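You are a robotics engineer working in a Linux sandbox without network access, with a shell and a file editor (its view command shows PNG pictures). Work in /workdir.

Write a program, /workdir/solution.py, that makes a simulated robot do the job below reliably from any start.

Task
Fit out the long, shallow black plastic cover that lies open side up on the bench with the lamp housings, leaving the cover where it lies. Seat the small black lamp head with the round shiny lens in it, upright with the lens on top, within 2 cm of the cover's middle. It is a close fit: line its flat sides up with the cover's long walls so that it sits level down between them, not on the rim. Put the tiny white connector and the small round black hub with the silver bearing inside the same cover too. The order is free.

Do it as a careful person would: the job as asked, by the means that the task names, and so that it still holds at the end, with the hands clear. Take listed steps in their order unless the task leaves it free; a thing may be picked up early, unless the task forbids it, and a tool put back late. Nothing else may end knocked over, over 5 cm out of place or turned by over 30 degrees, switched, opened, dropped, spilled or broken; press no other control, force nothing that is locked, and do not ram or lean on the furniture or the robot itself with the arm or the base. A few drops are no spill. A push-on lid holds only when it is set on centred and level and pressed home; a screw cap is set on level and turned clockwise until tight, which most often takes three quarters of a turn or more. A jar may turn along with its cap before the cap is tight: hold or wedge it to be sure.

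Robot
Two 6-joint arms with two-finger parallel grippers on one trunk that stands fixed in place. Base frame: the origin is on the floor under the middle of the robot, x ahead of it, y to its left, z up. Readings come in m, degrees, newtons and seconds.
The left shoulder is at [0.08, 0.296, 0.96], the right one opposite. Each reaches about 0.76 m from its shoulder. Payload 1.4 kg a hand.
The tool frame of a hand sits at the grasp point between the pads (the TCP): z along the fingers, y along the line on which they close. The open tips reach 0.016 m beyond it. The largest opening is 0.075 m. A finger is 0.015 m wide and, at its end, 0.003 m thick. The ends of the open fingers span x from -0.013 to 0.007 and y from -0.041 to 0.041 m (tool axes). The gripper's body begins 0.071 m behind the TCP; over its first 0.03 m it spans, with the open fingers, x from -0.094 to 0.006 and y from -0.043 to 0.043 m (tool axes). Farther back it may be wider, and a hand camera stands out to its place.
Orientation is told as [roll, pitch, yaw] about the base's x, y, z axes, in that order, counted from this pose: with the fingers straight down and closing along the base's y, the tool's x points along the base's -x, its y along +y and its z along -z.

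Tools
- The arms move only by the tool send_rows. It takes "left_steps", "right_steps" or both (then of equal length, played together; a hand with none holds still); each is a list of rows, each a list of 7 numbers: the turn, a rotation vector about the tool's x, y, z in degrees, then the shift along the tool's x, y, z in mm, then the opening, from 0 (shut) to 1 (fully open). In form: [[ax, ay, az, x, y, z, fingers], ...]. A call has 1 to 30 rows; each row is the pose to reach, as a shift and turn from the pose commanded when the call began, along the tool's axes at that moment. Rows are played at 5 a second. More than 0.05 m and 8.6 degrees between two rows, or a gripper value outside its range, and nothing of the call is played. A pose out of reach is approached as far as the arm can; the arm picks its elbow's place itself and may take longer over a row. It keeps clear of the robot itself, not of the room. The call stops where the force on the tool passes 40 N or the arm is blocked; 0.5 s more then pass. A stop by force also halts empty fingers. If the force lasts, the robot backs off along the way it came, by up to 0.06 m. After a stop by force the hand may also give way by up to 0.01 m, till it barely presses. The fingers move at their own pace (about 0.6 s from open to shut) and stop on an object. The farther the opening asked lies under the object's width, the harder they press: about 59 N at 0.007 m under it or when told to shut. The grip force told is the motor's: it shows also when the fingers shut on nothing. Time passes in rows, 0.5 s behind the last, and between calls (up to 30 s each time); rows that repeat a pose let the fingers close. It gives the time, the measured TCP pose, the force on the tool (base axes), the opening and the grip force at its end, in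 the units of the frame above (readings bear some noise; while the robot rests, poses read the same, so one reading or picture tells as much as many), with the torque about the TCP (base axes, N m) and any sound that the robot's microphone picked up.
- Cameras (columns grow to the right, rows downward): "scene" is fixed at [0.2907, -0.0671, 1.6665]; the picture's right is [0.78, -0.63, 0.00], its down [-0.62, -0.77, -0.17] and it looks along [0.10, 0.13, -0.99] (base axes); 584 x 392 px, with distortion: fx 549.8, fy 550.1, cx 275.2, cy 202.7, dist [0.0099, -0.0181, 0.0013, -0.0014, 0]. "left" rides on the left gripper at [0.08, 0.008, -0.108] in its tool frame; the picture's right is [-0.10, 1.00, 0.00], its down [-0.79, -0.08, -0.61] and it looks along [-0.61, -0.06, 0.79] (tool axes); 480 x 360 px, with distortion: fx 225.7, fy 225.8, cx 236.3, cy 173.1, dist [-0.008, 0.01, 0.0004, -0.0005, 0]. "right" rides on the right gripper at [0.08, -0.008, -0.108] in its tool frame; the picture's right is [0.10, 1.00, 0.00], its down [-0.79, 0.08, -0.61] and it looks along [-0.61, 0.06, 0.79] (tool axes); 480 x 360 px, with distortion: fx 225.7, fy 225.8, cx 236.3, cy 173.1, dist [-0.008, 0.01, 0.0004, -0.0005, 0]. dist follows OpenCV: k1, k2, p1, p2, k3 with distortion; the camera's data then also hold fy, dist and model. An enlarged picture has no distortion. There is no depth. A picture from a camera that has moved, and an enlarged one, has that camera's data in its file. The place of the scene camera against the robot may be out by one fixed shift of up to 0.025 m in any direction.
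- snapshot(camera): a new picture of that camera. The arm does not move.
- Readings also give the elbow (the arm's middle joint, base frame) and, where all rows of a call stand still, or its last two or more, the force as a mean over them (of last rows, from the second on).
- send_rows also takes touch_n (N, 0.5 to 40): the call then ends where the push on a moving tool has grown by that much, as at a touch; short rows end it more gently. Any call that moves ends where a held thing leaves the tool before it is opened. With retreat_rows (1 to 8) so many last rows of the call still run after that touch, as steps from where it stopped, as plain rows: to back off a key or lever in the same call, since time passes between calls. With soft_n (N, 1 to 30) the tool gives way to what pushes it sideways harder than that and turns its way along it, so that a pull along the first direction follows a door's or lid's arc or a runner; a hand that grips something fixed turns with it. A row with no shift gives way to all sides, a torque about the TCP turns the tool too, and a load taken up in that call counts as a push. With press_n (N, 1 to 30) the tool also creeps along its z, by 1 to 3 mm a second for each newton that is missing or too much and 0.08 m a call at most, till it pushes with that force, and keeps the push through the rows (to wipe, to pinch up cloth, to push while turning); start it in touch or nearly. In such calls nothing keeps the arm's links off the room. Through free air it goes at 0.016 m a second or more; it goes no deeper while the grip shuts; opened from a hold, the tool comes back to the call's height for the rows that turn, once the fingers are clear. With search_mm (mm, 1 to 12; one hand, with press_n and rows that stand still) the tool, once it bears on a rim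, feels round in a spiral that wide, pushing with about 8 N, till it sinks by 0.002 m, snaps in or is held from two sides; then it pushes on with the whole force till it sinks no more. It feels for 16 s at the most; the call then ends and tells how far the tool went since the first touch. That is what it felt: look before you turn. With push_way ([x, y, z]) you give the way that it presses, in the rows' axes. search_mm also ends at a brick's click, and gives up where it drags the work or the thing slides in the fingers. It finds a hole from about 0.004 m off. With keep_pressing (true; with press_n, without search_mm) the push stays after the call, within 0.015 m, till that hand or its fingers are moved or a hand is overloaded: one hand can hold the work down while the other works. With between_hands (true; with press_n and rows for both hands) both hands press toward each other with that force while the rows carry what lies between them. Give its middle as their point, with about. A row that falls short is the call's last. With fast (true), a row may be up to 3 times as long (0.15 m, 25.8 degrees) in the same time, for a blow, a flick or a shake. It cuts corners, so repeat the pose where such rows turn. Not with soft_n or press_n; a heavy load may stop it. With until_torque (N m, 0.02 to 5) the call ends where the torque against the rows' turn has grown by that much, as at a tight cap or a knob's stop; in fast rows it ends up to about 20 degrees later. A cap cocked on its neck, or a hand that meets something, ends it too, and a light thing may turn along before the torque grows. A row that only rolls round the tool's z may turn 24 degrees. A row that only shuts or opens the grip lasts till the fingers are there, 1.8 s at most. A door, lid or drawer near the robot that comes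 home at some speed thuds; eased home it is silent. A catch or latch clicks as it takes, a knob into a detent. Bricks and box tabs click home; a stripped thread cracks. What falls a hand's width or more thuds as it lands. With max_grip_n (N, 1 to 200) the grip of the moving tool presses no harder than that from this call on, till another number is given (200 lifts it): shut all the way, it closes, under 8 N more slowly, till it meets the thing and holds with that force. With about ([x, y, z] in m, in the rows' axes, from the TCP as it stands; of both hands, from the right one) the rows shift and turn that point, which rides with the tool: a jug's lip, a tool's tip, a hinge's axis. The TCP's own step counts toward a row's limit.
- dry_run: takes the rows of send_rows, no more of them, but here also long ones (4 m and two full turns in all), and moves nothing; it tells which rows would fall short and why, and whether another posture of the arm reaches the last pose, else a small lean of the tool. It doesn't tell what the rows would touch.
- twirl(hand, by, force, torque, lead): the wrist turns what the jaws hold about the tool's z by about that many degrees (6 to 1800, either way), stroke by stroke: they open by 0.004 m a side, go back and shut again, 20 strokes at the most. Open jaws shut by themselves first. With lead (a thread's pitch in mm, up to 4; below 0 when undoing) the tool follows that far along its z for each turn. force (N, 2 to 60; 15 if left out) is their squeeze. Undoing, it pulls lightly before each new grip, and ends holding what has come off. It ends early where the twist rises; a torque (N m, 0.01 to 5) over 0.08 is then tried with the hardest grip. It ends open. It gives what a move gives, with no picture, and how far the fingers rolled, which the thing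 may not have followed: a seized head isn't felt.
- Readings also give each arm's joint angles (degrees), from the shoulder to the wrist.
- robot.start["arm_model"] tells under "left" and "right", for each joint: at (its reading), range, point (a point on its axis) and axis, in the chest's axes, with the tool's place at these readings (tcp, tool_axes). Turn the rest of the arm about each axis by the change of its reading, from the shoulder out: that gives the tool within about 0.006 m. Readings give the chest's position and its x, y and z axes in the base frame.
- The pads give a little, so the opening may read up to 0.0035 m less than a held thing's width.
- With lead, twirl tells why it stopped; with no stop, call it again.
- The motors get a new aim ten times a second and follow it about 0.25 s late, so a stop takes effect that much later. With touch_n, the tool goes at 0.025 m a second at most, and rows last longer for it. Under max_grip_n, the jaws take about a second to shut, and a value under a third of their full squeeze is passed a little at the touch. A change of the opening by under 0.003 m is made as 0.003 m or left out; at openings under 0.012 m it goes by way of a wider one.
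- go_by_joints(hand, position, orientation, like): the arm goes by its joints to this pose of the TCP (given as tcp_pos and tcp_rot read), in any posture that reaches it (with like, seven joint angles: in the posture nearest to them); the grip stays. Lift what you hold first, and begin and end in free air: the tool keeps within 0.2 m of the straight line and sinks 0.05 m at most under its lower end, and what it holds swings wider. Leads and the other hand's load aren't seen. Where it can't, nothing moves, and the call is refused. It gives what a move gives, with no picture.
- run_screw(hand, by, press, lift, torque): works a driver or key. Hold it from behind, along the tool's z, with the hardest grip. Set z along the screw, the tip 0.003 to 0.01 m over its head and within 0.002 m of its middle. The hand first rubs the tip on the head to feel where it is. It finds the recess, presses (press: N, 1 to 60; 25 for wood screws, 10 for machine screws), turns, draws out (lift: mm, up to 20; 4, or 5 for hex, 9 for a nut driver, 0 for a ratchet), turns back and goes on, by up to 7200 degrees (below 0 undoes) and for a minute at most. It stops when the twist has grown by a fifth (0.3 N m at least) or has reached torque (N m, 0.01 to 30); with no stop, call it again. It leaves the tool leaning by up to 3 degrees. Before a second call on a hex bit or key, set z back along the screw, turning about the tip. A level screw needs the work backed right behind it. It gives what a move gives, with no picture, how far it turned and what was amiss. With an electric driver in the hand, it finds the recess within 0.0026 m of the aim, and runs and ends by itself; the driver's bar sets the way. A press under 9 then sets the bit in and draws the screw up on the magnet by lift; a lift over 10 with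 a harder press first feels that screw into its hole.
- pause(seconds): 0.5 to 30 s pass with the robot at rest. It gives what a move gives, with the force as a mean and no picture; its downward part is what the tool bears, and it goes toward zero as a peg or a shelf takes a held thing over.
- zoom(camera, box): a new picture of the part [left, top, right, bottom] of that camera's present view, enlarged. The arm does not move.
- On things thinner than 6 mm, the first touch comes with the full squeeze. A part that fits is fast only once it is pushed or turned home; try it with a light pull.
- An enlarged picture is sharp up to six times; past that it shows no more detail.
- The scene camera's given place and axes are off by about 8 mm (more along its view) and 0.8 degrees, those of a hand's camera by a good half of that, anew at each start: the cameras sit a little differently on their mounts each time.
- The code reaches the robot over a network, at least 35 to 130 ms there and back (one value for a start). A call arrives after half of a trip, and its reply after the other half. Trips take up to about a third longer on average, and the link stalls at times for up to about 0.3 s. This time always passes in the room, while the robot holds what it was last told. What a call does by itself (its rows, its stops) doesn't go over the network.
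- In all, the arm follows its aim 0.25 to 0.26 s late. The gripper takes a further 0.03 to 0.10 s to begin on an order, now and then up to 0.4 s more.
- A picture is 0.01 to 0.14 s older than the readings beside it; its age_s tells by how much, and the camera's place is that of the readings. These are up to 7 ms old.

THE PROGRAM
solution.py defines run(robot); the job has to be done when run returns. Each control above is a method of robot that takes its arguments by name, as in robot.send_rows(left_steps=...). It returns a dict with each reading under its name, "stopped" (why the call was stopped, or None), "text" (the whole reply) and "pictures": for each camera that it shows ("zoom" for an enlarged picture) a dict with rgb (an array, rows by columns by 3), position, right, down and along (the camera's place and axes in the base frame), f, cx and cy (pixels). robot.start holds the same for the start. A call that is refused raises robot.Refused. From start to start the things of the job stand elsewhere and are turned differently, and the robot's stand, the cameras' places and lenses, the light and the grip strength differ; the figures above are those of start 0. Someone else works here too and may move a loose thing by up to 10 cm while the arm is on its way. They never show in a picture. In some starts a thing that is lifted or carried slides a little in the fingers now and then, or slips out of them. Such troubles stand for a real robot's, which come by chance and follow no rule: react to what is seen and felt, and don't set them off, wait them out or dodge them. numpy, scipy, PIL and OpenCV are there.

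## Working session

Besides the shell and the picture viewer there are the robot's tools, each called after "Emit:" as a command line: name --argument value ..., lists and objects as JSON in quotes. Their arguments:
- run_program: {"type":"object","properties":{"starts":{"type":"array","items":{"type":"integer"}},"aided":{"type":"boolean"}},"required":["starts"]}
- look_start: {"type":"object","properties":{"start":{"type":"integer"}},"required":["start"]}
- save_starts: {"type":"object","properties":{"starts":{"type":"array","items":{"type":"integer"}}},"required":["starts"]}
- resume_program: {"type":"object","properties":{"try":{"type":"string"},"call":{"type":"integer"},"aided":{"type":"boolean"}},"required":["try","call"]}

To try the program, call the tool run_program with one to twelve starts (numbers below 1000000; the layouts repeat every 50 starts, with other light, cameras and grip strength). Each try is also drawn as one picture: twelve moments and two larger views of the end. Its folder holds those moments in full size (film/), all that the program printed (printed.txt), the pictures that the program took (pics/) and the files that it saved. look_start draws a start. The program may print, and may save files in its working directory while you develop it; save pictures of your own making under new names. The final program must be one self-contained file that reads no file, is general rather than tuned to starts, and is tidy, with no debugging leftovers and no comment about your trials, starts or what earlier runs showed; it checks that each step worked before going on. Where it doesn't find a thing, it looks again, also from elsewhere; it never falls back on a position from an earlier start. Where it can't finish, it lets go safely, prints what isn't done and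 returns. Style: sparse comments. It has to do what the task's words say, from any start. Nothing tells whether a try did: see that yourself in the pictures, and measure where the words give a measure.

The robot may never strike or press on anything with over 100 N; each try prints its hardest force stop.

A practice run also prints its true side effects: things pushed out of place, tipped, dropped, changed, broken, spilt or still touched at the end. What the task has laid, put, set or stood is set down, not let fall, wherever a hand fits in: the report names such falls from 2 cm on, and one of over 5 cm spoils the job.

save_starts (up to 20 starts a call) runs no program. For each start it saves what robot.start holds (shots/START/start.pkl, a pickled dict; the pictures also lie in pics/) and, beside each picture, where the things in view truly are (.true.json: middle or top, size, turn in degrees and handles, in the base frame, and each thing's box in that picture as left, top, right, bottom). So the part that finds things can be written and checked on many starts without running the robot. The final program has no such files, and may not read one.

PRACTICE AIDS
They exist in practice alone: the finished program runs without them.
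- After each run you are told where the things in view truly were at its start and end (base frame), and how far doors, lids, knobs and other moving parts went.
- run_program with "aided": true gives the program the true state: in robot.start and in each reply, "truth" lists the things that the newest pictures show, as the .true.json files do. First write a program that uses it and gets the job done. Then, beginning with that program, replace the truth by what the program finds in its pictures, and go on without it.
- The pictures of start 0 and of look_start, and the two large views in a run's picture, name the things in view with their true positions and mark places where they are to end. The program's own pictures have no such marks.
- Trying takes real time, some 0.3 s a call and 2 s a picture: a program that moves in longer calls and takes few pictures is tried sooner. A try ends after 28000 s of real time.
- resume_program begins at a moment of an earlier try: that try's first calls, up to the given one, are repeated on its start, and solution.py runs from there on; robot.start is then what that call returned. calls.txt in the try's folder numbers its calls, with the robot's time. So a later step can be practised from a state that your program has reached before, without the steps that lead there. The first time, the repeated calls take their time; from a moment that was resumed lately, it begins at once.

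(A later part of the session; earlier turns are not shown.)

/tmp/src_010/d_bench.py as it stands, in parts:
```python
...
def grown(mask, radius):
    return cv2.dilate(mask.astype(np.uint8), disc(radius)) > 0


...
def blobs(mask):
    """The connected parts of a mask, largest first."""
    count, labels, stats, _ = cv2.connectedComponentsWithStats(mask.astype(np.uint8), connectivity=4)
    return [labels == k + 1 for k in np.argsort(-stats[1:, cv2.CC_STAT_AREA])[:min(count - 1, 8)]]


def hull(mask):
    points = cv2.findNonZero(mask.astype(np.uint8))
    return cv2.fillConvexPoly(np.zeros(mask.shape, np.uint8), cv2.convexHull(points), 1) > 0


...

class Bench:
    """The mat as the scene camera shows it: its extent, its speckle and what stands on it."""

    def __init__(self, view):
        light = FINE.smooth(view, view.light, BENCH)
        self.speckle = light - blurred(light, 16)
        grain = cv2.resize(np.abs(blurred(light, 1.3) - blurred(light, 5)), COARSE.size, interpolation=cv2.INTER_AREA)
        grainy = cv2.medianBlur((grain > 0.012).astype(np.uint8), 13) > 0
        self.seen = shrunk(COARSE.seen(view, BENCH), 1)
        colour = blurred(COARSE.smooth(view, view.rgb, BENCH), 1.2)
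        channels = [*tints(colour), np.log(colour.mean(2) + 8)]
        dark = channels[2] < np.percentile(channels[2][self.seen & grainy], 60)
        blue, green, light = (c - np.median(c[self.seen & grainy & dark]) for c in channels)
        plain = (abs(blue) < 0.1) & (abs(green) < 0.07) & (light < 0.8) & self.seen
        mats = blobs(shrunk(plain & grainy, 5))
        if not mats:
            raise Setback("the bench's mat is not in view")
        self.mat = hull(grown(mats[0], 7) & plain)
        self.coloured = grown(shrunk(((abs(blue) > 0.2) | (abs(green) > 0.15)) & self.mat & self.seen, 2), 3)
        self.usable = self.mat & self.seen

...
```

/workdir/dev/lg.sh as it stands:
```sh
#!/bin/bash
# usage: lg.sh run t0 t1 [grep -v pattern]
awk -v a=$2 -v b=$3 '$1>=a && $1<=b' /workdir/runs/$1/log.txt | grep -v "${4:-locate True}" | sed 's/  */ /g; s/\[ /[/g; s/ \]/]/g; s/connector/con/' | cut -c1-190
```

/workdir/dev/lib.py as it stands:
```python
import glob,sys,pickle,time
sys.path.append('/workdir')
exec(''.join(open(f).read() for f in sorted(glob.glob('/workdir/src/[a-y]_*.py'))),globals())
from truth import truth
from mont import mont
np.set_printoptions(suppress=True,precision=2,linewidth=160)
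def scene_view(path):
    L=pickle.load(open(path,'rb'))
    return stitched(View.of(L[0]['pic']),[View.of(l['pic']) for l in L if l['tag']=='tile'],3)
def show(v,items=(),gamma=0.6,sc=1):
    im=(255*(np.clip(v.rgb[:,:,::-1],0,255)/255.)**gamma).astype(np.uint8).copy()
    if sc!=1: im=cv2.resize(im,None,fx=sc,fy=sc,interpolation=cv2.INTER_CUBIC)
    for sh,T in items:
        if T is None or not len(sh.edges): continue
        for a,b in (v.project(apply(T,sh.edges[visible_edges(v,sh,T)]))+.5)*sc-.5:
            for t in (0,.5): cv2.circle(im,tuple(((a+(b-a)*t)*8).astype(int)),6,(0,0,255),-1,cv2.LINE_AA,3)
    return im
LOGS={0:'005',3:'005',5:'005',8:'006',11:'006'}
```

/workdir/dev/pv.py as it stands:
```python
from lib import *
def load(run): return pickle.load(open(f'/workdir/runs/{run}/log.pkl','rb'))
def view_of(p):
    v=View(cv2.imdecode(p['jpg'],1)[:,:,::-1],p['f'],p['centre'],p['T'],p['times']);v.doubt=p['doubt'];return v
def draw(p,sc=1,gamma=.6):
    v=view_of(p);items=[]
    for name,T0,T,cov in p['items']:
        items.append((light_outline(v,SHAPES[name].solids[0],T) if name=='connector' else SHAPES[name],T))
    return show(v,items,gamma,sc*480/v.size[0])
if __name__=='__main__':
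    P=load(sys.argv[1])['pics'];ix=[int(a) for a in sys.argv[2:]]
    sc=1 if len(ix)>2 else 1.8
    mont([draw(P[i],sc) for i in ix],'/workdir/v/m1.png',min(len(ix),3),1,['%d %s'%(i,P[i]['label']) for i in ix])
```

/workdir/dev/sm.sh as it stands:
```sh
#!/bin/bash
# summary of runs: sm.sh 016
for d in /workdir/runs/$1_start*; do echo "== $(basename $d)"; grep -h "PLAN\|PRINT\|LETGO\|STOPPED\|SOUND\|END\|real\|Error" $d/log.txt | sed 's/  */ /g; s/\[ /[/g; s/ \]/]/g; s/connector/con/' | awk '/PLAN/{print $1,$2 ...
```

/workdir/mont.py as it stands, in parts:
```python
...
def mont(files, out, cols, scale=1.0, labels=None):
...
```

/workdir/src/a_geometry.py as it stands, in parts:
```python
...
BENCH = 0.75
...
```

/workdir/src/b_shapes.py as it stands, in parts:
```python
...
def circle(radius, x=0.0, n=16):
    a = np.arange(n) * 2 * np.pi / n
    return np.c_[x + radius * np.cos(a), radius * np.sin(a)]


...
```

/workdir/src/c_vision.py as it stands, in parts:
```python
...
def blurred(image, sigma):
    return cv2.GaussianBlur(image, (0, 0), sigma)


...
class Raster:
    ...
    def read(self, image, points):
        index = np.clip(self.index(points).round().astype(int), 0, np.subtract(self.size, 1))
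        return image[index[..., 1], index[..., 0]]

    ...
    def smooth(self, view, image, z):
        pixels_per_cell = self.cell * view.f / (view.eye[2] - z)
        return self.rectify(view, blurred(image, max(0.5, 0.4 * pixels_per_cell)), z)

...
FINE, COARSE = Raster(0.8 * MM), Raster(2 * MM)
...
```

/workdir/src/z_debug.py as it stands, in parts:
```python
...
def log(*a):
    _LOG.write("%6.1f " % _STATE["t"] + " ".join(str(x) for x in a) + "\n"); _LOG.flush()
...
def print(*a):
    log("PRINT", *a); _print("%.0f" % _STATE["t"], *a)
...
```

View /workdir/v/m1.png

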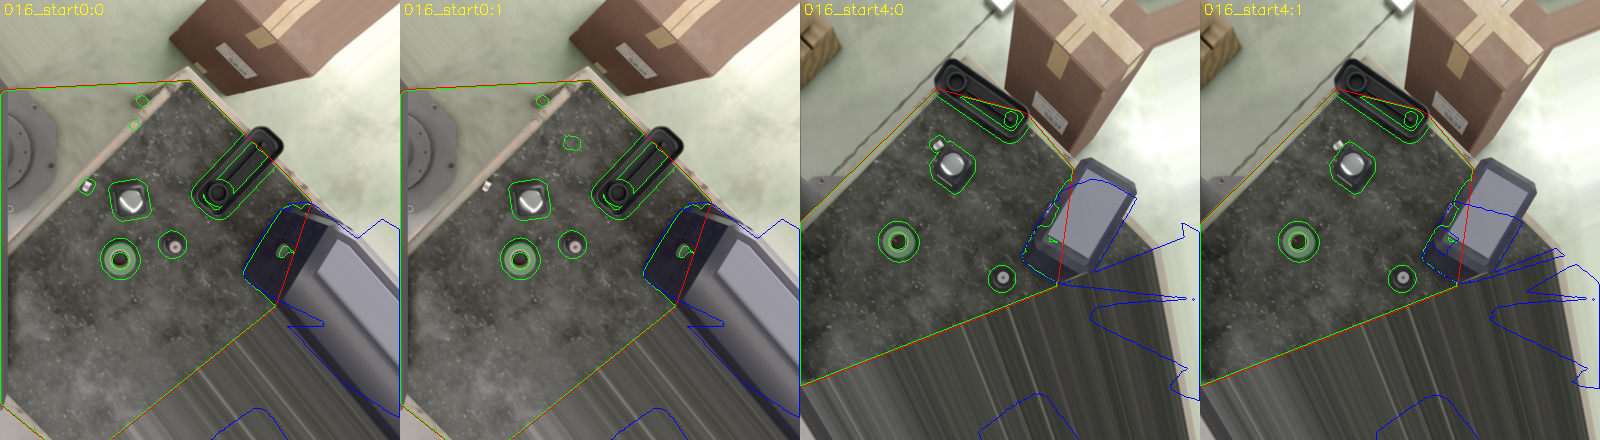

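```bash
cd /workdir/dev; ls ../runs | sed 's/_start.*//' | uniq -c | tr '\n' ' '; cat > mos.py <<'E'
from pv import *
import os
out={}
for f in sorted(glob.glob('/workdir/runs/*/log.pkl')):
    run=f.split('/')[-2]
    try: L=pickle.load(open(f,'rb'))
    except Exception: continue
    if not isinstance(L,dict): continue
    P=[p for p in L['pics'] if p['label']=='mosaic' and p['times']==3]
    if P: out[int(run.split('start')[1])]=P[0]
pickle.dump(out,open('mosaics.pkl','wb'));print(sorted(out))
E
python mos.py; ls ../shots | tr '\n' ' '
```

```text
      1 003       1 004       3 005       2 006       1 007       2 008       2 009       4 010       4 011       5 012       1 013       1 014       4 015       8 016 [0, 1, 2, 3, 4, 8, 10, 11, 13, 16, 18, 29, 31, 39]
0 1 10 11 12 13 14 15 16 17 18 19 2 20 21 22 23 24 25 26 27 28 29 3 30 31 32 33 34 35 36 37 38 39 4 5 6 7 8 9 
```

```bash
cd /workdir/dev; cat > t11.py <<'E'
from pv import *
M=pickle.load(open('mosaics.pkl','rb'));ims=[];labs=[]
for s,p in sorted(M.items()):
    v=view_of(p);t=time.time();b=Bench(v)
    im=(255*(COARSE.smooth(v,v.rgb,BENCH)[:,:,::-1].clip(0,255)/255)**.6).astype(np.uint8).copy()
    im[~b.seen]//=3
    cs,_=cv2.findContours(b.mat.astype(np.uint8),cv2.RETR_LIST,cv2.CHAIN_APPROX_NONE);cv2.drawContours(im,cs,-1,(0,0,255),1)
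    ims.append(cv2.resize(im[60:560],None,fx=.8,fy=.8,interpolation=cv2.INTER_AREA));labs.append('%d %.1fs'%(s,time.time()-t))
mont(ims,'/workdir/v/m1.png',5,1,labs)
E
python t11.py
```

```text
(no output)
```

View /workdir/v/m1.png

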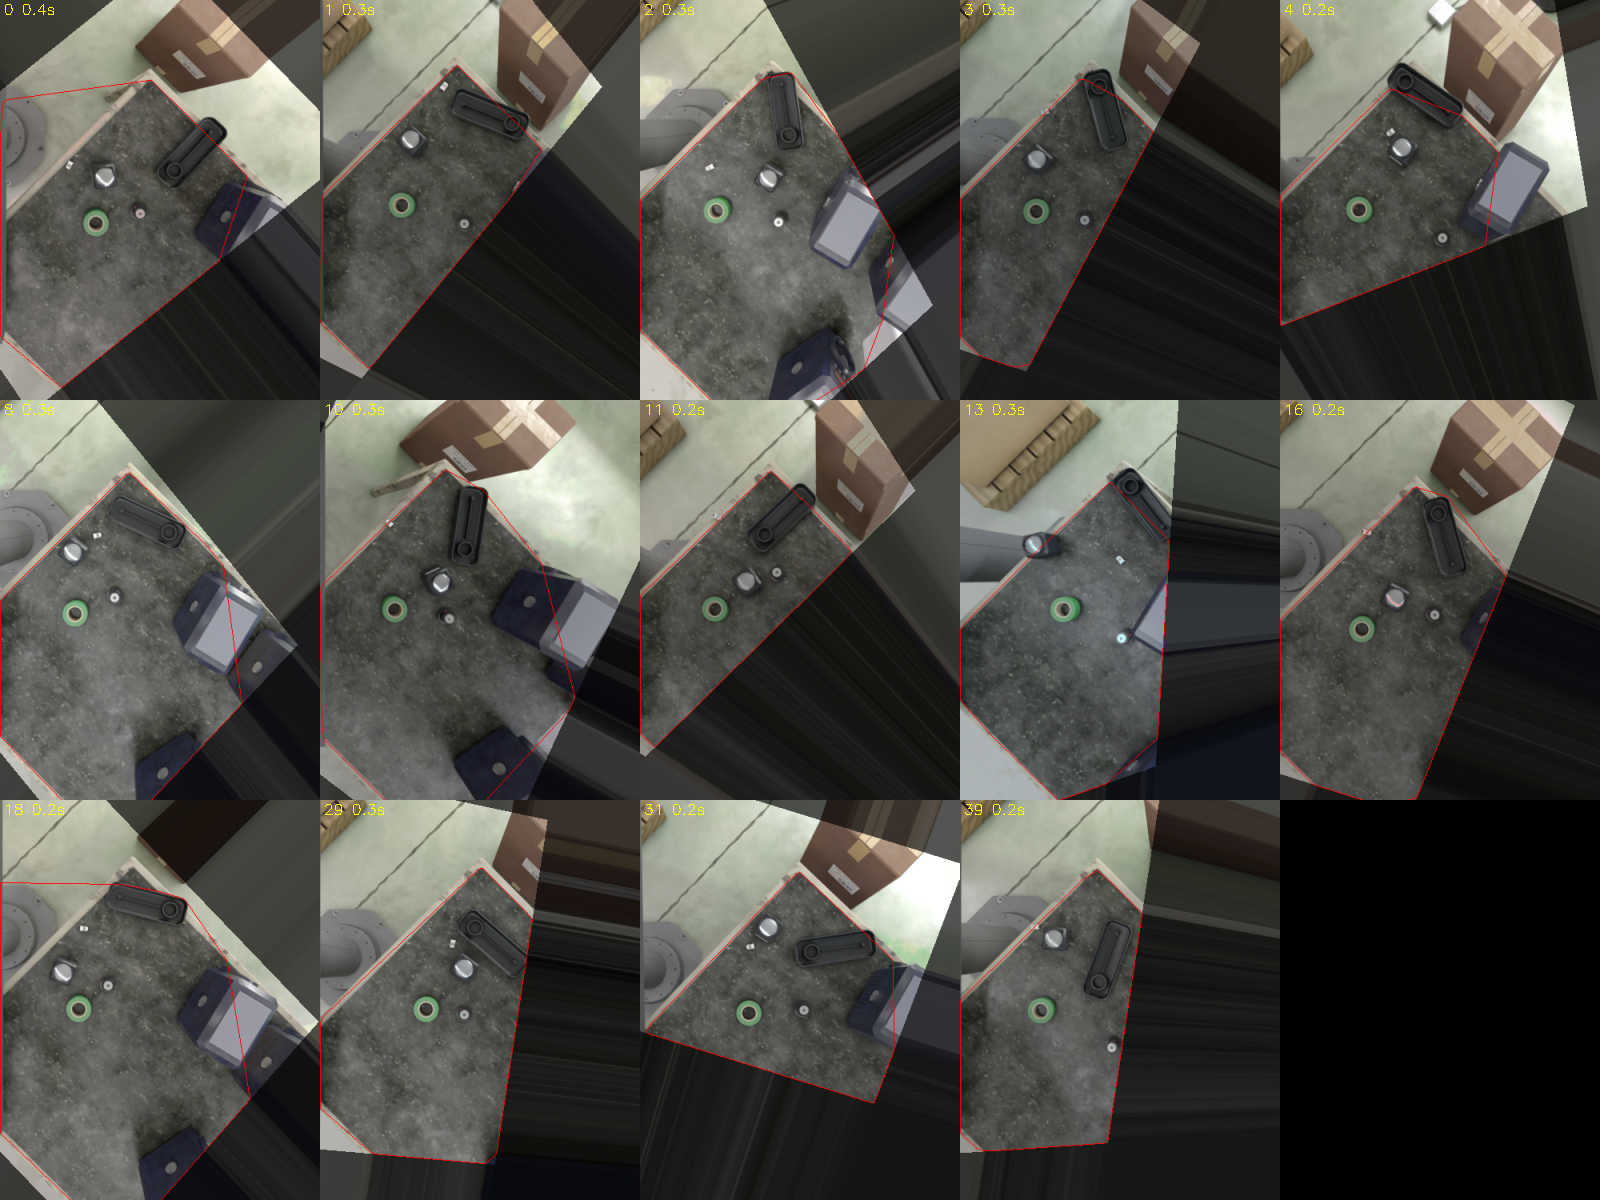

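```bash
cd /workdir; python - <<'E'
import re
p='src/d_bench.py';s=open(p).read()
s=s.replace('''class Bench:
''','''def inside_border(light, seen, middle):
    """The cells on this side of the longest straight step from the dark mat up to its wooden border."""
    cells = np.stack(np.meshgrid(*map(np.arange, COARSE.size)), -1) - middle
    slope = np.dstack(np.gradient(blurred(light, 1))[::-1])
    steep = seen & (np.linalg.norm(slope, axis=2) > 0.07)
    points, rising = cells[steep], slope[steep] / np.linalg.norm(slope[steep], axis=1, keepdims=True)
    lines = []
    for normal in circle(1, n=720):
        votes = np.histogram(points[rising @ normal > 0.95] @ normal, np.arange(20, 300))[0]
        lines.append((votes.max(), normal, 20 + votes.argmax()))
    _, normal, offset = max(lines, key=first)
    return cells @ normal < offset


class Bench:
''')
s=s.replace('''        self.mat = hull(grown(mats[0], 7) & plain)
''','''        inside = inside_border(np.minimum(light, 1.2), self.seen, np.argwhere(mats[0]).mean(0)[::-1])
        self.mat = hull(grown(blobs(mats[0] & inside)[0], 7) & plain) & inside
''')
open(p,'w').write(s)
E
cd dev; python t11.py
```

```text
(no output)
```

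View /workdir/v/m1.png

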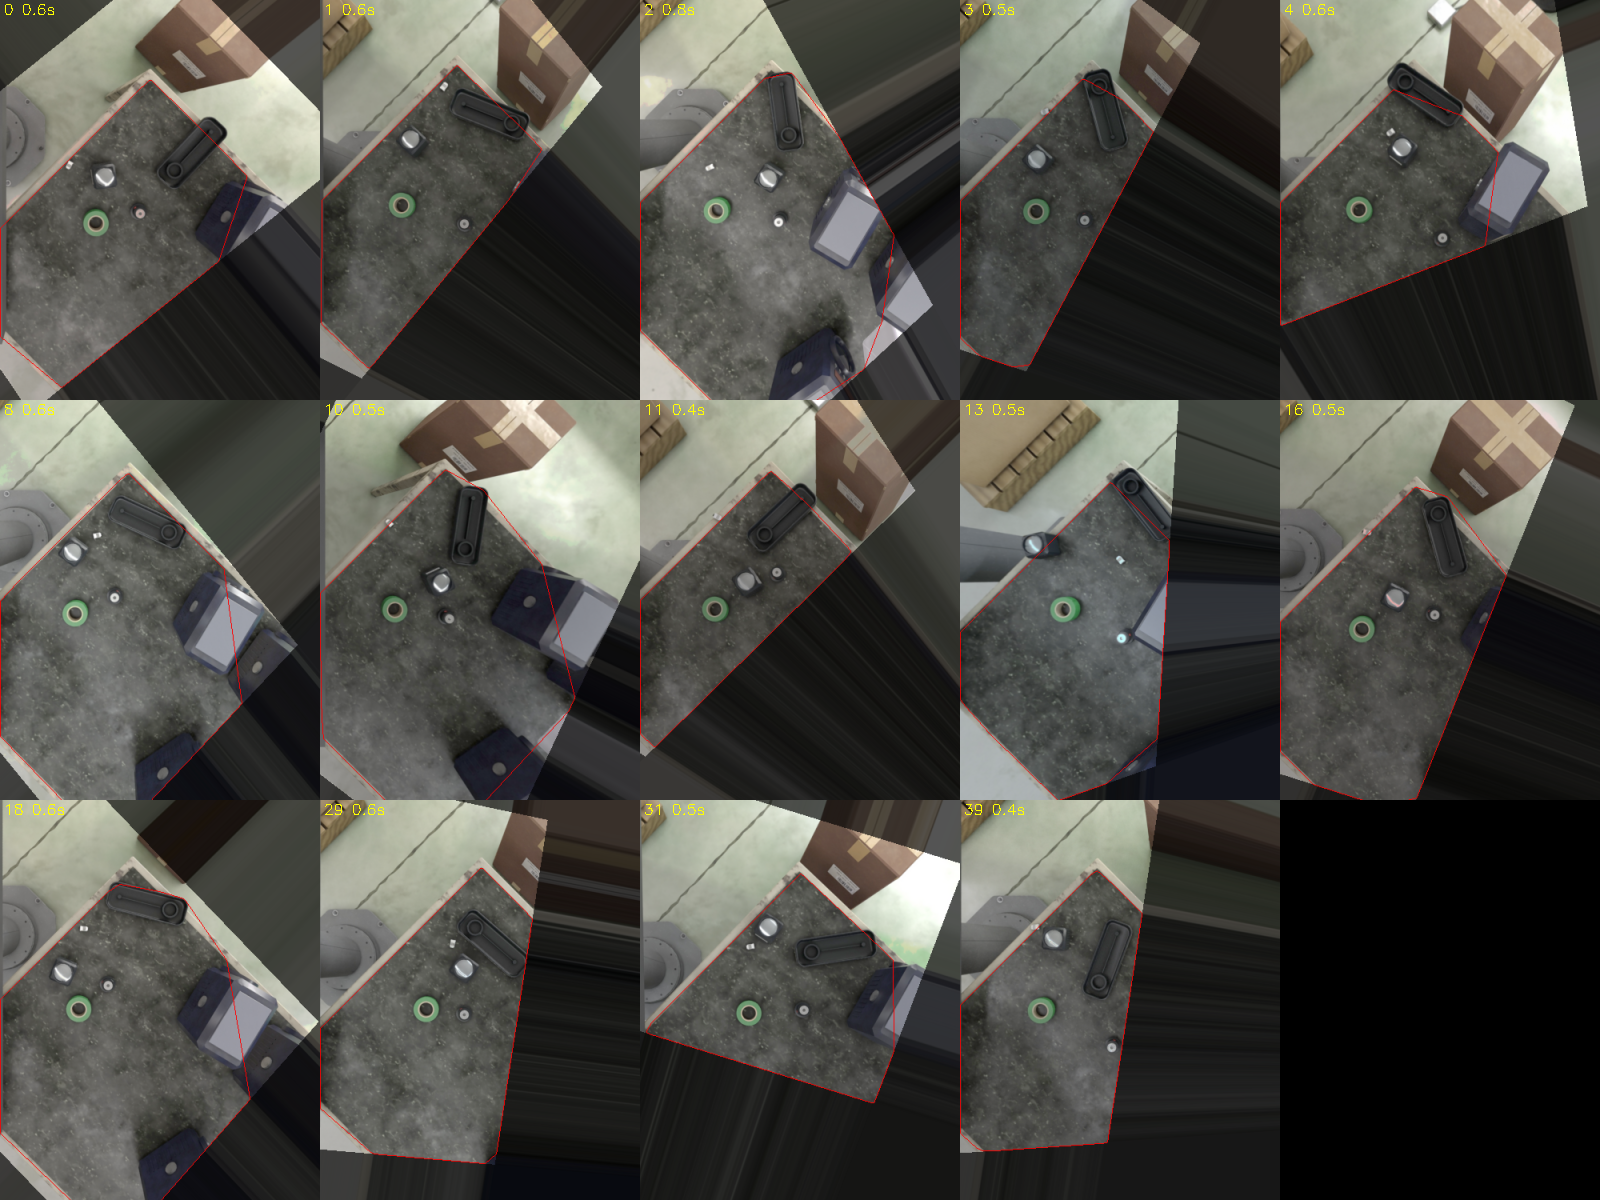

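```bash
cd /workdir; dev/sm.sh 016 | sed -n '/016_start4/,/016_start8/p' | cut -c1-140; dev/lg.sh 016_start4 85 140 'locate' | cut -c1-170
```

```text
== 016_start4
58.0 PLAN con right 5.2 r[-0. -25. 52.2] cover [-49. -17.5 2.7] 0.038
 116.6 LETGO con [-47.4 -17.1 3.6] r[4.1 0.5 -177.9]  yaw 57.0 tilt 17 z [5. 16.] rel [-48.1 -16.4 10.]
166.3 PLAN hub left 2.6 r[0. -45. -24.3] cover [-44. -9. 13.] 0.038
 209.2 LETGO hub [-44.2 -9.4 13.] r[0.1 0.1 145.5]  yaw 43.0 tilt 18 z [3. 38.] rel [-46.4 -13.9 20.]
259.5 PLAN lamp right 0.7 r[0. -20. 35.9] cover [4.4 -0. 13.] 0.038
 306.9 LETGO lamp [4.3 -4.5 12.8] r[1.7 -0.7 -179.1]  yaw -145.0 tilt 8 z [9. 72.] rel [4.6 -5.7 41.]
354.3 PLAN lamp right 0.8 r[-8.7 -20.1 38.2] cover [5. -0. 13.] 0.038
 389.4 LETGO lamp [4.8 -4.5 13.2] r[1.4 0.1 180.]  yaw -145.0 tilt 7 z [9. 72.] rel [4. -6.5 41.]
436.8 PLAN lamp right 0.8 r[-7.8 -19.5 37.1] cover [5. 0. 13.] 0.038
 471.9 LETGO lamp [4.4 -3.7 12.8] r[1.1 0.4 -179.6]  yaw -144.0 tilt 7 z [9. 72.] rel [4.5 -5.7 41.]
519.4 PLAN lamp right 0.8 r[-9.2 -20. 38.4] cover [5. 0. 13.] 0.038
 554.7 LETGO lamp [3.5 3.7 13.2] r[-0.4 0.6 179.7]  yaw -145.0 tilt 8 z [9. 72.] rel [1.8 6.1 41.]
603.2 PLAN lamp right 3.6 r[8.1 -24.3 31.8] cover [4.8 0. 13.] 0.074
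 645.3 LETGO lamp [4.3 -4.4 12.7] r[1.4 0.1 -179.2]  yaw -144.0 tilt 6 z [10. 71.] rel [3.7 -5.1 41.]
694.0 PLAN lamp right 3.7 r[-7. -25. 38.7] cover [5.2 -0. 13.] 0.074
 735.8 LETGO lamp [3.9 -4.4 12.] r[1.6 -0.4 -179.1]  yaw -144.0 tilt 5 z [10. 71.] rel [4.5 -5.7 41.]
781.0 NO PLAN          
 781.0 PRINT not done: con
 781.0 END con  yaw 176.0 tilt 0 z [-750. -744.]
 781.0 END hub  yaw 44.0 tilt 17 z [3. 38.] rel [-45.6 -15.1 20.]
 781.0 END lamp  yaw -144.0 tilt 5 z [10. 71.] rel [4.5 -5.7 41.]
 781.0 real 941.4288017749786 calls 745
== 016_start8
 85.0 move #57 r [432.5 -55.7 15.9] r[-0.1 -25.1 50.3] miss [0.5 -1. 1.6] [0. -0.1 -0.2] open 31.0 F [1.1, 1.9, 1.3]
 85.0 fit #6 con 0.75 [436.1 -51.3 0.1] r[-0.1 -0. 142.8] moved [0.4 0. 0.1] | true [425. -47.] yaw 145.0 tilt 0 z [0. 6.]
 85.0 sink short 1.2
 88.9 jaws 0 0.0192 1.8
 90.5 jaws 0 0.0204 8.0
 92.0 jaws 0 0.0204 7.7
 92.0 fit #7 con 0.56 [435.5 -50. 1.3] r[-0.4 0.1 140.5] moved [0.5 0.6 1.8] | true [423. -47.] yaw 162.0 tilt 16 z [0. 11.]
 92.0 fit #8 con 0.58 [437. -47.8 0.1] r[-0.4 0.1 140.5] moved [2.1 2.8 0.5] | true [423. -47.] yaw 162.0 tilt 16 z [0. 11.]
 92.0 grip [4.2 -0. 20.1] in cover [22.3 -121.6 -0.4] r[-0.4 0.1 -74.2]
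 94.1 move #66 r [433.2 -55.1 57.9] r[0. -25. 52.8] miss [2.8 0.3 1.] [0. -0.5 -0.1] open 20.4 F [0.4, 0.5, -2.2]
 94.1 fit #9 con 0.58 [439.4 -49.4 39.8] r[-0.2 0.4 142.8] moved [0.9 0.8 1.4] | true [427. -47.] yaw 164.0 tilt 16 z [39. 50.]
 94.1 fit #10 con 0.62 [438.7 -50.4 41.1] r[-0.2 0.4 142.8] moved [0.1 -0.2 2.8] | true [427. -47.] yaw 164.0 tilt 16 z [39. 50.]
 94.1 grip [4.2 -0. 20.1] in cover [19.1 -119.9 38.3] r[-0.2 0.4 -71.8]
 96.7 move #69 r [462.3 -64.7 58.] r[1. -23.9 25.9] miss [1.1 1.1 0.9] [0.1 0.1 0.4] open 20.4 F [0.2, 0.4, -0.5]
 96.7 fit #11 con 0.54 [466.4 -60.9 41.6] r[0.8 -0.9 116.8] moved [1. 0.1 1.8] | true [454. -57.] yaw 138.0 tilt 17 z [40. 51.]
 96.7 fit #12 con 0.58 [464.9 -61.8 43.1] r[0.8 -0.9 116.8] moved [-0.4 -0.8 3.4] | true [454. -57.] yaw 138.0 tilt 17 z [40. 51.]
 96.7 grip [4.2 -0. 20.1] in cover [3.2 -95.7 39.8] r[0.8 -0.9 -97.8]
 99.1 move #72 r [492.2 -74.1 58.1] r[1.3 -22.5 -0.7] miss [0.1 1.2 0.1] [0.4 0. 0.4] open 20.4 F [-4.7, -2.6, 0.9]
 99.1 fit #13 con 0.45 [495.4 -71.2 40.3] r[1.9 -1.5 90.4] moved [1. -0.3 1.7] | true [483. -67.] yaw 111.0 tilt 18 z [39. 50.]
 99.1 fit #14 con 0.47 [493.8 -70.9 41.9] r[1.9 -1.5 90.4] moved [-0.6 -0. 3.3] | true [483. -67.] yaw 111.0 tilt 18 z [39. 50.]
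 99.1 grip [4.2 -0. 20.1] in cover [-15.1 -71.1 38.6] r[1.9 -1.5 -124.2]
 101.5 move #75 r [521.3 -83.5 58.2] r[1. -21.1 -26.7] miss [-0.5 0.2 1.] [0.3 -0.3 0.3] open 20.4 F [-5.1, -2.2, 0.3]
 101.5 fit #15 con 0.55 [524. -83.6 41.1] r[3.2 -1.2 63.9] moved [0.9 -1. 1.7] | true [512. -79.] yaw 84.0 tilt 19 z [40. 51.] rel [-32.4 -44.5 46.]
 101.5 fit #16 con 0.56 [523. -82.6 42.6] r[3.2 -1.2 63.9] moved [-0.1 0. 3.2] | true [512. -79.] yaw 84.0 tilt 19 z [40. 51.] rel [-32.4 -44.5 46.]
 101.5 grip [4.2 -0. 20.1] in cover [-32. -45.2 39.4] r[3.2 -1.2 -150.8]
 104.1 move #78 r [551. -93.4 58.3] r[0. -20. -52.5] miss [-1.8 -0.6 1.] [-0.1 0.2 0.2] open 20.4 F [-8.7, -4.0, -0.3]
 104.1 fit #17 con 0.59 [551.4 -95. 41.3] r[4.5 -0.2 37.5] moved [0.7 -0.9 1.7] | true [541. -90.] yaw 57.0 tilt 18 z [40. 51.] rel [-49.8 -18.8 46.]
 104.1 fit #18 con 0.62 [550.7 -94. 42.8] r[4.5 -0.2 37.5] moved [-0. 0.1 3.1] | true [541. -90.] yaw 57.0 tilt 18 z [40. 51.] rel [-49.8 -18.8 46.]
 104.1 grip [4.2 -0. 20.1] in cover [-48.3 -20. 39.6] r[4.5 -0.2 -177.1]
 104.1 fit #19 cover 0.85 [521.9 -138.5 -0.2] r[-0.1 -0. -145.4] moved [-0.6 -0.6 -0.2] | true [511. -134.] yaw -145.0 tilt 0 z [0. 22.]
 104.1 fit #20 con 0.59 [551.7 -95.1 41.4] r[4.3 -0.2 37.6] moved [0.7 -1.2 1.5] | true [541. -90.] yaw 57.0 tilt 18 z [40. 51.] rel [-49.8 -18.8 46.]
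 104.1 fit #21 con 0.62 [551.1 -93.9 42.9] r[4.3 -0.2 37.6] moved [0.1 -0. 3.] | true [541. -90.] yaw 57.0 tilt 18 z [40. 51.] rel [-49.8 -18.8 46.]
 104.1 grip [4.2 -0. 20.1] in cover [-49. -20.2 39.8] r[4.3 -0.2 -177.1]
 106.8 trim [1.5 -2.3 -7.8]
 106.8 fit #22 cover 0.83 [522. -138.5 -0.2] r[-0.1 -0. -145.4] moved [-0.5 -0.5 -0.2] | true [511. -134.] yaw -145.0 tilt 0 z [0. 22.]
 106.8 fit #23 con 0.57 [553.9 -97.3 41.3] r[3.6 -0.2 37.4] moved [0.6 -0.9 1.4] | true [543. -93.] yaw 57.0 tilt 18 z [40. 51.] rel [-49.7 -15.2 46.]
 106.8 fit #24 con 0.58 [553.4 -96.6 42.1] r[3.6 -0.2 37.4] moved [0.2 -0.2 2.2] | true [543. -93.] yaw 57.0 tilt 18 z [40. 51.] rel [-49.7 -15.2 46.]
 106.8 grip [4.2 -0. 20.1] in cover [-49.3 -16.9 39.9] r[3.6 -0.2 -177.2]
 109.4 move #86 r [550.5 -93.4 37.2] r[0.2 -21.4 -52.7] miss [-1.7 -0.7 -0.5] [-0.3 0.6 -0.1] open 20.4 F [-3.1, -1.7, 0.3]
 109.4 fit #25 cover 0.87 [522. -138.3 -0.] r[-0. -0.1 -145.3] moved [-0.4 -0.3 -0.] | true [511. -134.] yaw -145.0 tilt 0 z [0. 22.]
 109.4 fit #26 con 0.59 [551.8 -98.7 18.3] r[3.8 0.5 37.2] moved [0.6 -1.1 1.4] | true [541. -94.] yaw 57.0 tilt 17 z [17. 28.] rel [-47.5 -15.6 23.]
 109.4 fit #27 con 0.63 [550.8 -97.4 20.1] r[3.8 0.5 37.2] moved [-0.4 0.2 3.2] | true [541. -94.] yaw 57.0 tilt 17 z [17. 28.] rel [-47.5 -15.6 23.]
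 109.4 grip [4.2 -0. 20.1] in cover [-46.9 -16.8 16.9] r[3.8 0.5 -177.6]
 111.1 trim [1.3 1.7 -14.2]
 111.1 fit #28 cover 0.87 [522.1 -138.3 0.] r[-0. -0.1 -145.3] moved [-0.3 -0.4 0.] | true [511. -134.] yaw -145.0 tilt 0 z [0. 22.]
 111.1 fit #29 con 0.60 [553.6 -97.9 16.5] r[3.8 0. 37.] moved [0.6 -1.1 1.4] | true [542. -93.] yaw 57.0 tilt 18 z [15. 27.] rel [-48.9 -15.8 21.]
 111.1 fit #30 con 0.64 [552.5 -96.6 18.3] r[3.8 0. 37.] moved [-0.5 0.1 3.2] | true [542. -93.] yaw 57.0 tilt 18 z [15. 27.] rel [-48.9 -15.8 21.]
 111.1 grip [4.2 -0. 20.1] in cover [-48.8 -16.6 15.1] r[3.8 0. -177.7]
 113.2 move #92 r [550.6 -93.2 21.4] r[-0. -21.2 -53.] miss [-1.3 0.6 2.] [-0.1 0.5 0.] open 20.4 F [1.6, 0.1, 2.2]
 113.2 fit #31 cover 0.86 [522.3 -138. 0.] r[-0. -0. -145.3] moved [-0.1 -0.1 0.] | true [511. -134.] yaw -145.0 tilt 0 z [0. 22.]
 113.2 fit #32 con 0.37 [552.9 -97.2 5.3] r[4.1 0.5 36.8] moved [1.2 -0.2 1.6] | true [541. -93.] yaw 57.0 tilt 17 z [4. 15.] rel [-48.1 -16.4 10.]
 113.2 fit #33 con 0.42 [552.6 -96.6 6.8] r[4.1 0.5 36.8] moved [0.9 0.3 3.2] | true [541. -93.] yaw 57.0 tilt 17 z [4. 15.] rel [-48.1 -16.4 10.]
 113.2 grip [4.2 -0. 20.1] in cover [-47.4 -17.1 3.6] r[4.1 0.5 -177.9]
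 113.2 sink short 1.0
 116.6 jaws 0.02 0.0194 51.7
 116.6 LETGO con [-47.4 -17.1 3.6] r[4.1 0.5 -177.9] | true [541. -93.] yaw 57.0 tilt 17 z [5. 16.] rel [-48.1 -16.4 10.]
 118.6 move #97 r [538.4 -99.3 95.2] r[-0.5 -20.9 -53.] miss [-1.5 -1.4 0.7] [-0.2 0.2 -0.3] open 19.4 F [-3.6, -2.3, 0.0]
 118.6 fit #34 con 0.56 [553. -92.5 3.6] r[49.3 -1.8 30.7] moved [1.3 4.4 0.6] | true [528. -98.] yaw 56.0 tilt 17 z [75. 86.] rel [-34.6 -19.7 81.]
 125.5 move #100 r [272.1 -512.1 270.] r[-0. -25. -45.] miss [-0.7 -0.5 -0.1] [0.6 0.6 -0.3] open 19.4 F [-1.5, 4.3, -3.3]
 126.3 mosaic #35
 126.3 fit #-1 cover 0.82 [522.5 -137.9 0.] r[0. 0. -145.4] moved [0.1 0.1 0.] | true [511. -134.] yaw -145.0 tilt 0 z [0. 22.]
 126.3 fit #-1 lamp 0.61 [465.7 4.3 0.] r[0. 0. 35.9] moved [-0. 0.3 0.] | true [455. 7.] yaw -143.0 tilt 0 z [0. 56.]
 126.3 fit #-1 hub 0.54 [563.1 217.4 0.] r[0. 0. 0.] moved [0.2 -0.1 0.] | true [553. 220.] yaw 45.0 tilt 0 z [0. 22.]
 126.3 fit #-1 con 0.26 [551.1 -87.2 0.2] r[53.7 -2.3 39.9] moved [-1.8 5.4 -3.4] | true [264. -506.] yaw 65.0 tilt 18 z [248. 259.]
 126.3 find con [0.34, 0.34, 0.34, 0.34, 0.34, 0.33, 0.33] None | true [264. -506.] yaw 65.0 tilt 18 z [248. 259.]
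 126.3 survey {'con': False, 'hub': False, 'lamp': False} rise 0.00619736126000503
 126.3 cover [522.5 -137.9 0.] r[0. 0. -145.4] [0. -0. 0.] r[0. 0. 0.] | true [511. -134.] yaw -145.0 tilt 0 z [0. 22.]
 126.3 lamp [465.7 4.3 0.] r[0. 0. 35.9] [-34.2 -149.3 0.] r[0. 0. -178.8] | true [455. 7.] yaw -143.0 tilt 0 z [0. 56.]
 126.3 hub [563.1 217.4 0.] r[0. 0. 0.] [-235.4 -269.3 0.] r[0. 0. 145.4] | true [553. 220.] yaw 45.0 tilt 0 z [0. 22.]
 132.5 move #112 l [349.8 377.6 270.] r[-0. -25. 15.] miss [2.5 1.2 -0.2] [0.1 0. -0.1] open 74.9 F [-2.4, 0.3, -1.1]
 132.5 mosaic #36
 132.5 find con [0.43, 0.43, 0.43, 0.42, 0.4, 0.4, 0.31] [822.7 187.5 0.] r[0. 0. 156.1] | true [264. -506.] yaw 65.0 tilt 18 z [248. 259.]
 137.1 move #119 l [355.4 247.9 270.] r[0. -25. -10.] miss [-0.3 -0.1 -0.1] [-0.2 0.3 -0.2] open 74.9 F [-3.3, 0.8, -2.8]
```

View /workdir/runs/016_start4/film.png

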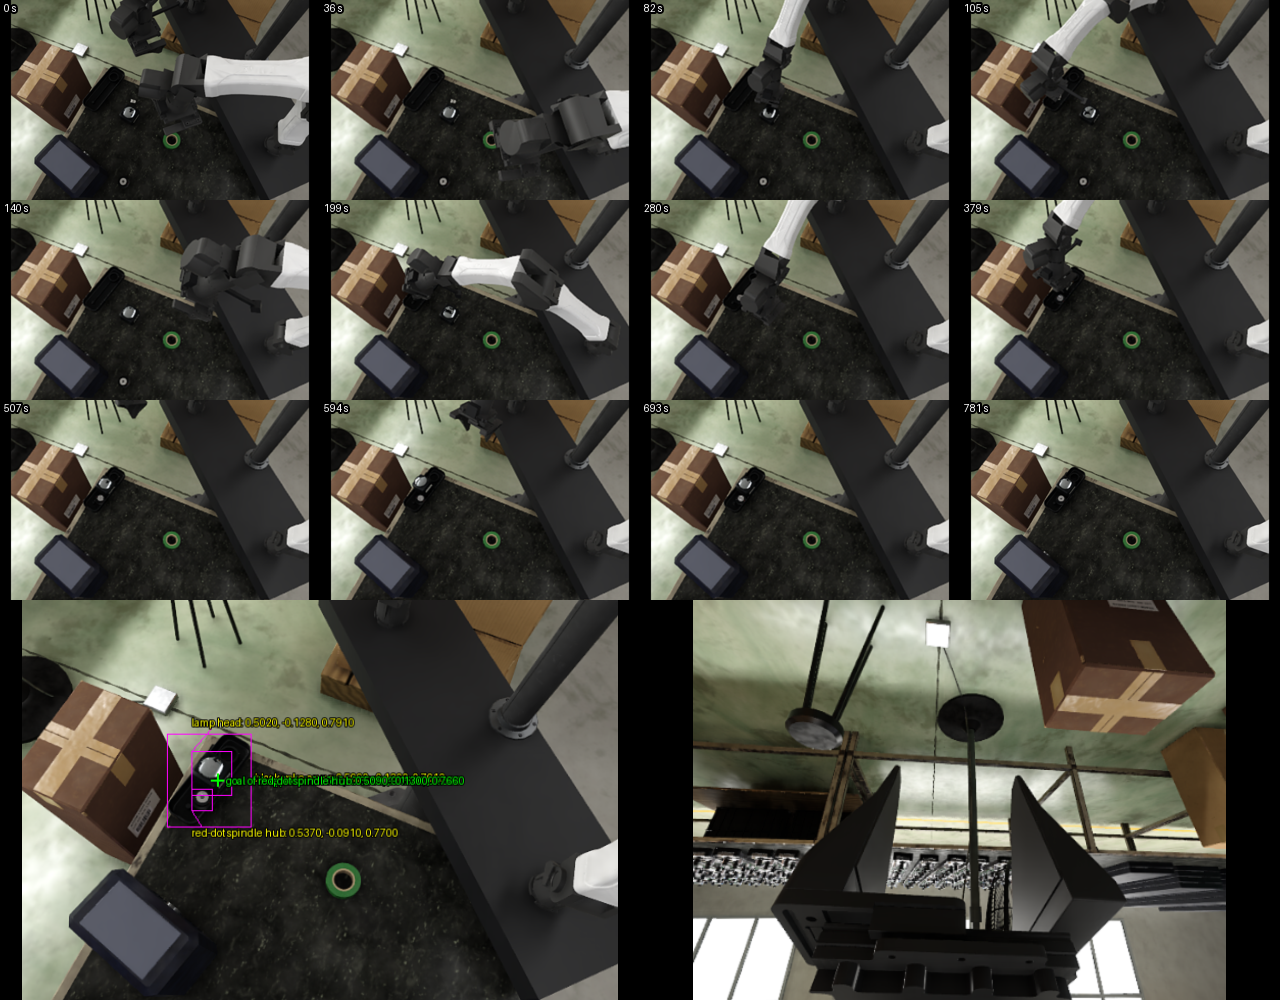

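```bash
cd /workdir; for r in runs/016_start*; do echo "== $r"; grep -B12 "LETGO lamp" $r/log.txt | grep "fit.*lamp\|LETGO\|jaws\|trim\|move #" | awk '/fit/{if($0~/rel/){l=$0; sub(/.*true/,"",l); if(l!=p)print $1,"   held:",l; p=l}; next} /jaws/{next} {print}' | sed 's/  */ /g; s/\[ /[/g; s/ \]/]/g' | cut -c1-150; done | head -70
```

```text
== runs/016_start0
 526.9 move #511 l [412.4 56.5 36.2] r[0.2 -44.6 -14.6] miss [2.3 -1.9 8.2] [-0.3 -1. 0.] open 55.7 F [-1.2, 1.1, 6.2]
 528.9 move #514 l [411.8 56.8 33.6] r[0.1 -45.7 -14.6] miss [4.1 -1.9 10.4] [-0.5 -1.2 0.1] open 55.7 F [-4.6, 3.4, 12.4]
 532.3 LETGO lamp [184.5 119.1 6.9] r[-2.1 0. -57.7] | true [405. 61.] yaw -105.0 tilt 0 z [0. 56.]
583.0 held: [612. 8.] yaw -137.0 tilt 1 z [13. 69.] rel [2.7 2.9 41.]
 584.8 trim [-3.3 -1.4 -0.1]
584.8 held: [612. 7.] yaw -137.0 tilt 1 z [13. 70.] rel [2. 3.6 41.]
 588.3 LETGO lamp [2.5 4. 13.2] r[-0.8 0.3 -90.7] | true [612. 6.] yaw -137.0 tilt 2 z [12. 70.] rel [1.3 4.3 41.]
== runs/016_start13
379.8 held: [612. -121.] yaw -38.0 tilt 1 z [12. 70.] rel [9.7 -2.6 41.]
 381.5 trim [-2.5 3.4 -0.8]
381.5 held: [611. -119.] yaw -37.0 tilt 2 z [12. 71.] rel [8.8 -3.4 41.]
 385.0 LETGO lamp [8.2 -4.6 14.1] r[-0.6 -1.4 -89.2] | true [609. -118.] yaw -37.0 tilt 4 z [11. 71.] rel [9.2 -5.6 41.]
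== runs/016_start2
== runs/016_start29
270.9 held: [581. -24.] yaw -49.0 tilt 1 z [13. 71.] rel [6.9 3.3 42.]
 272.7 trim [1.6 -3.2 -0.3]
 276.2 LETGO lamp [7.6 3.9 13.7] r[-0.6 1.1 179.6] | true [583. -26.] yaw -49.0 tilt 7 z [9. 72.] rel [6.7 6.1 41.]
== runs/016_start3
 297.7 move #318 r [352.5 15.5 63.6] r[0. -25. 41.8] miss [-1.8 -1. -1.3] [-0.3 0.2 0.] open 55.5 F [-2.7, -3.5, 0.5]
 300.0 move #321 r [352.6 15.7 47.1] r[-0.1 -24.7 41.7] miss [-0.6 0.3 0.3] [0. 0.1 0.] open 55.5 F [1.1, 0.1, 3.3]
 303.4 LETGO lamp [-74.1 -195.5 -1.] r[-0.1 0.4 147.6] | true [352. 20.] yaw -139.0 tilt 0 z [0. 56.]
355.3 held: [514. -108.] yaw -105.0 tilt 2 z [12. 72.] rel [3.9 -3.1 42.]
 357.0 trim [-2.8 -1.3 -0.2]
357.0 held: [514. -108.] yaw -105.0 tilt 2 z [13. 72.] rel [3.9 -3.1 42.]
 360.3 LETGO lamp [3.9 -4.8 13.] r[1.4 -0.4 -179.2] | true [511. -106.] yaw -105.0 tilt 6 z [10. 72.] rel [2.8 -6.5 41.]
400.7 held: [512. -109.] yaw -105.0 tilt 1 z [13. 70.] rel [5.2 -3.8 41.]
 402.2 trim [-1.7 0.6 -0.4]
402.2 held: [512. -108.] yaw -105.0 tilt 1 z [13. 70.] rel [4.2 -4.1 41.]
 405.7 LETGO lamp [5.9 -5.3 13.4] r[1.8 -0.2 -179.3] | true [510. -108.] yaw -105.0 tilt 6 z [10. 71.] rel [4.7 -6. 41.]
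450.9 held: [508. -110.] yaw -105.0 tilt 2 z [12. 71.] rel [8.1 -3. 41.]
 452.6 trim [-1.7 1.3 -0.6]
452.6 held: [508. -110.] yaw -104.0 tilt 2 z [12. 71.] rel [8.1 -3. 41.]
 455.9 LETGO lamp [6.8 -5.2 13.5] r[1.9 -0.2 -179.4] | true [506. -108.] yaw -105.0 tilt 6 z [10. 72.] rel [6.6 -5.5 41.]
496.9 held: [507. -108.] yaw -105.0 tilt 2 z [12. 71.] rel [6.1 -3.5 42.]
 498.5 trim [-3.1 1.5 -1.1]
498.5 held: [506. -107.] yaw -105.0 tilt 2 z [12. 71.] rel [5.2 -3.8 42.]
 501.9 LETGO lamp [5.9 -3.7 13.6] r[1.8 -0.3 -179.9] | true [504. -107.] yaw -105.0 tilt 6 z [10. 71.] rel [5.7 -5.7 41.]
548.6 held: [506. -107.] yaw -106.0 tilt 2 z [12. 70.] rel [4.9 -2.8 41.]
 550.2 trim [-3.4 0.1 -1.2]
550.2 held: [505. -107.] yaw -105.0 tilt 1 z [12. 70.] rel [5.2 -3.8 41.]
 553.6 LETGO lamp [4.9 -3.8 14.3] r[1.5 -0.5 -179.2] | true [503. -106.] yaw -105.0 tilt 5 z [10. 71.] rel [4.7 -6. 41.]
 591.5 move #695 r [504.9 -111.4 83.3] r[-7.3 -24.1 76.9] miss [-1.7 1.2 -0.4] [0. 0.3 0.1] open 55.5 F [4.8, 0.4, -1.7]
591.5 held: [501. -105.] yaw -106.0 tilt 6 z [34. 97.] rel [4.4 -8.1 66.]
 594.0 move #698 r [505.2 -111.4 56.8] r[-6.9 -24. 77.] miss [0.4 -0.2 0.6] [-0. -0.1 -0.1] open 55.5 F [0.4, 0.1, 2.1]
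594.0 held: [503. -105.] yaw -106.0 tilt 6 z [10. 73.] rel [3.9 -6.2 41.]
 597.2 LETGO lamp [4.7 -2.7 12.9] r[-6.4 0.8 179.2] | true [502. -104.] yaw -106.0 tilt 11 z [8. 73.] rel [3.2 -7.4 40.]
 635.3 move #752 r [504. -108.7 81.3] r[-10.5 -24.2 77.9] miss [-2.5 1.4 -0.4] [-0.2 0.7 0.] open 55.7 F [5.2, 2.0, -2.3]
635.3 held: [500. -102.] yaw -107.0 tilt 10 z [32. 99.] rel [1.5 -8.9 66.]
 637.9 move #755 r [504.6 -108.6 54.6] r[-9.8 -23.8 77.9] miss [-0.5 1. 1.2] [-0.1 0.1 0.] open 55.7 F [0.3, 0.5, 2.5]
637.9 held: [502. -102.] yaw -106.0 tilt 10 z [8. 74.] rel [1. -7. 41.]
 641.3 LETGO lamp [2.3 -3.2 13.2] r[-9. 0.8 179.] | true [502. -102.] yaw -106.0 tilt 12 z [7. 73.] rel [1. -7. 40.]
 685.5 move #815 r [504.4 -105.5 54.] r[-10.3 -23.7 78.3] miss [-0.7 -0.4 21.3] [0.2 -0.3 -0.2] open 55.1 F [-4.2, -1.0, 10.3]
685.5 held: [504. -102.] yaw -107.0 tilt 7 z [9. 72.] rel [0.4 -5.1 41.]
 688.0 move #818 r [504.1 -105.8 51.5] r[-10.7 -24.1 78.5] miss [0.1 2.4 25.6] [0.7 -0.5 0.] open 55.1 F [-1.4, -0.2, 13.3]
688.0 held: [505. -101.] yaw -107.0 tilt 7 z [9. 72.] rel [0.1 -4.1 41.]
 691.2 LETGO lamp [-1.8 -2.4 34.8] r[-10.1 -0.3 179.6] | true [503. -100.] yaw -107.0 tilt 13 z [7. 74.] rel [0. -7.3 40.]
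== runs/016_start31
799.2 held: [631. -6.] yaw -94.0 tilt 3 z [12. 71.] rel [7.3 -2.1 41.]
 800.6 trim [1. 3.8 0.1]
800.6 held: [632. -6.] yaw -94.0 tilt 2 z [12. 70.] rel [6.3 -2.2 41.]
 803.6 LETGO lamp [8.4 -3.3 12.8] r[0.1 -1.9 -89.2] | true [634. -3.] yaw -95.0 tilt 5 z [10. 71.] rel [4.7 -5.5 41.]
== runs/016_start4
301.8 held: [506. -133.] yaw -144.0 tilt 2 z [12. 71.] rel [4.1 -2.9 42.]
 303.5 trim [-1.5 2. 0.2]
 306.9 LETGO lamp [4.3 -4.5 12.8] r[1.7 -0.7 -179.1] | true [504. -131.] yaw -145.0 tilt 8 z [9. 72.] rel [4.6 -5.7 41.]
384.5 held: [505. -133.] yaw -145.0 tilt 2 z [13. 71.] rel [4.9 -3.4 42.]
 386.0 trim [-1.7 2.8 0.]
386.0 held: [505. -132.] yaw -145.0 tilt 2 z [13. 71.] rel [4.3 -4.3 42.]
 389.4 LETGO lamp [4.8 -4.5 13.2] r[1.4 0.1 180.] | true [504. -130.] yaw -145.0 tilt 7 z [9. 72.] rel [4. -6.5 41.]
```

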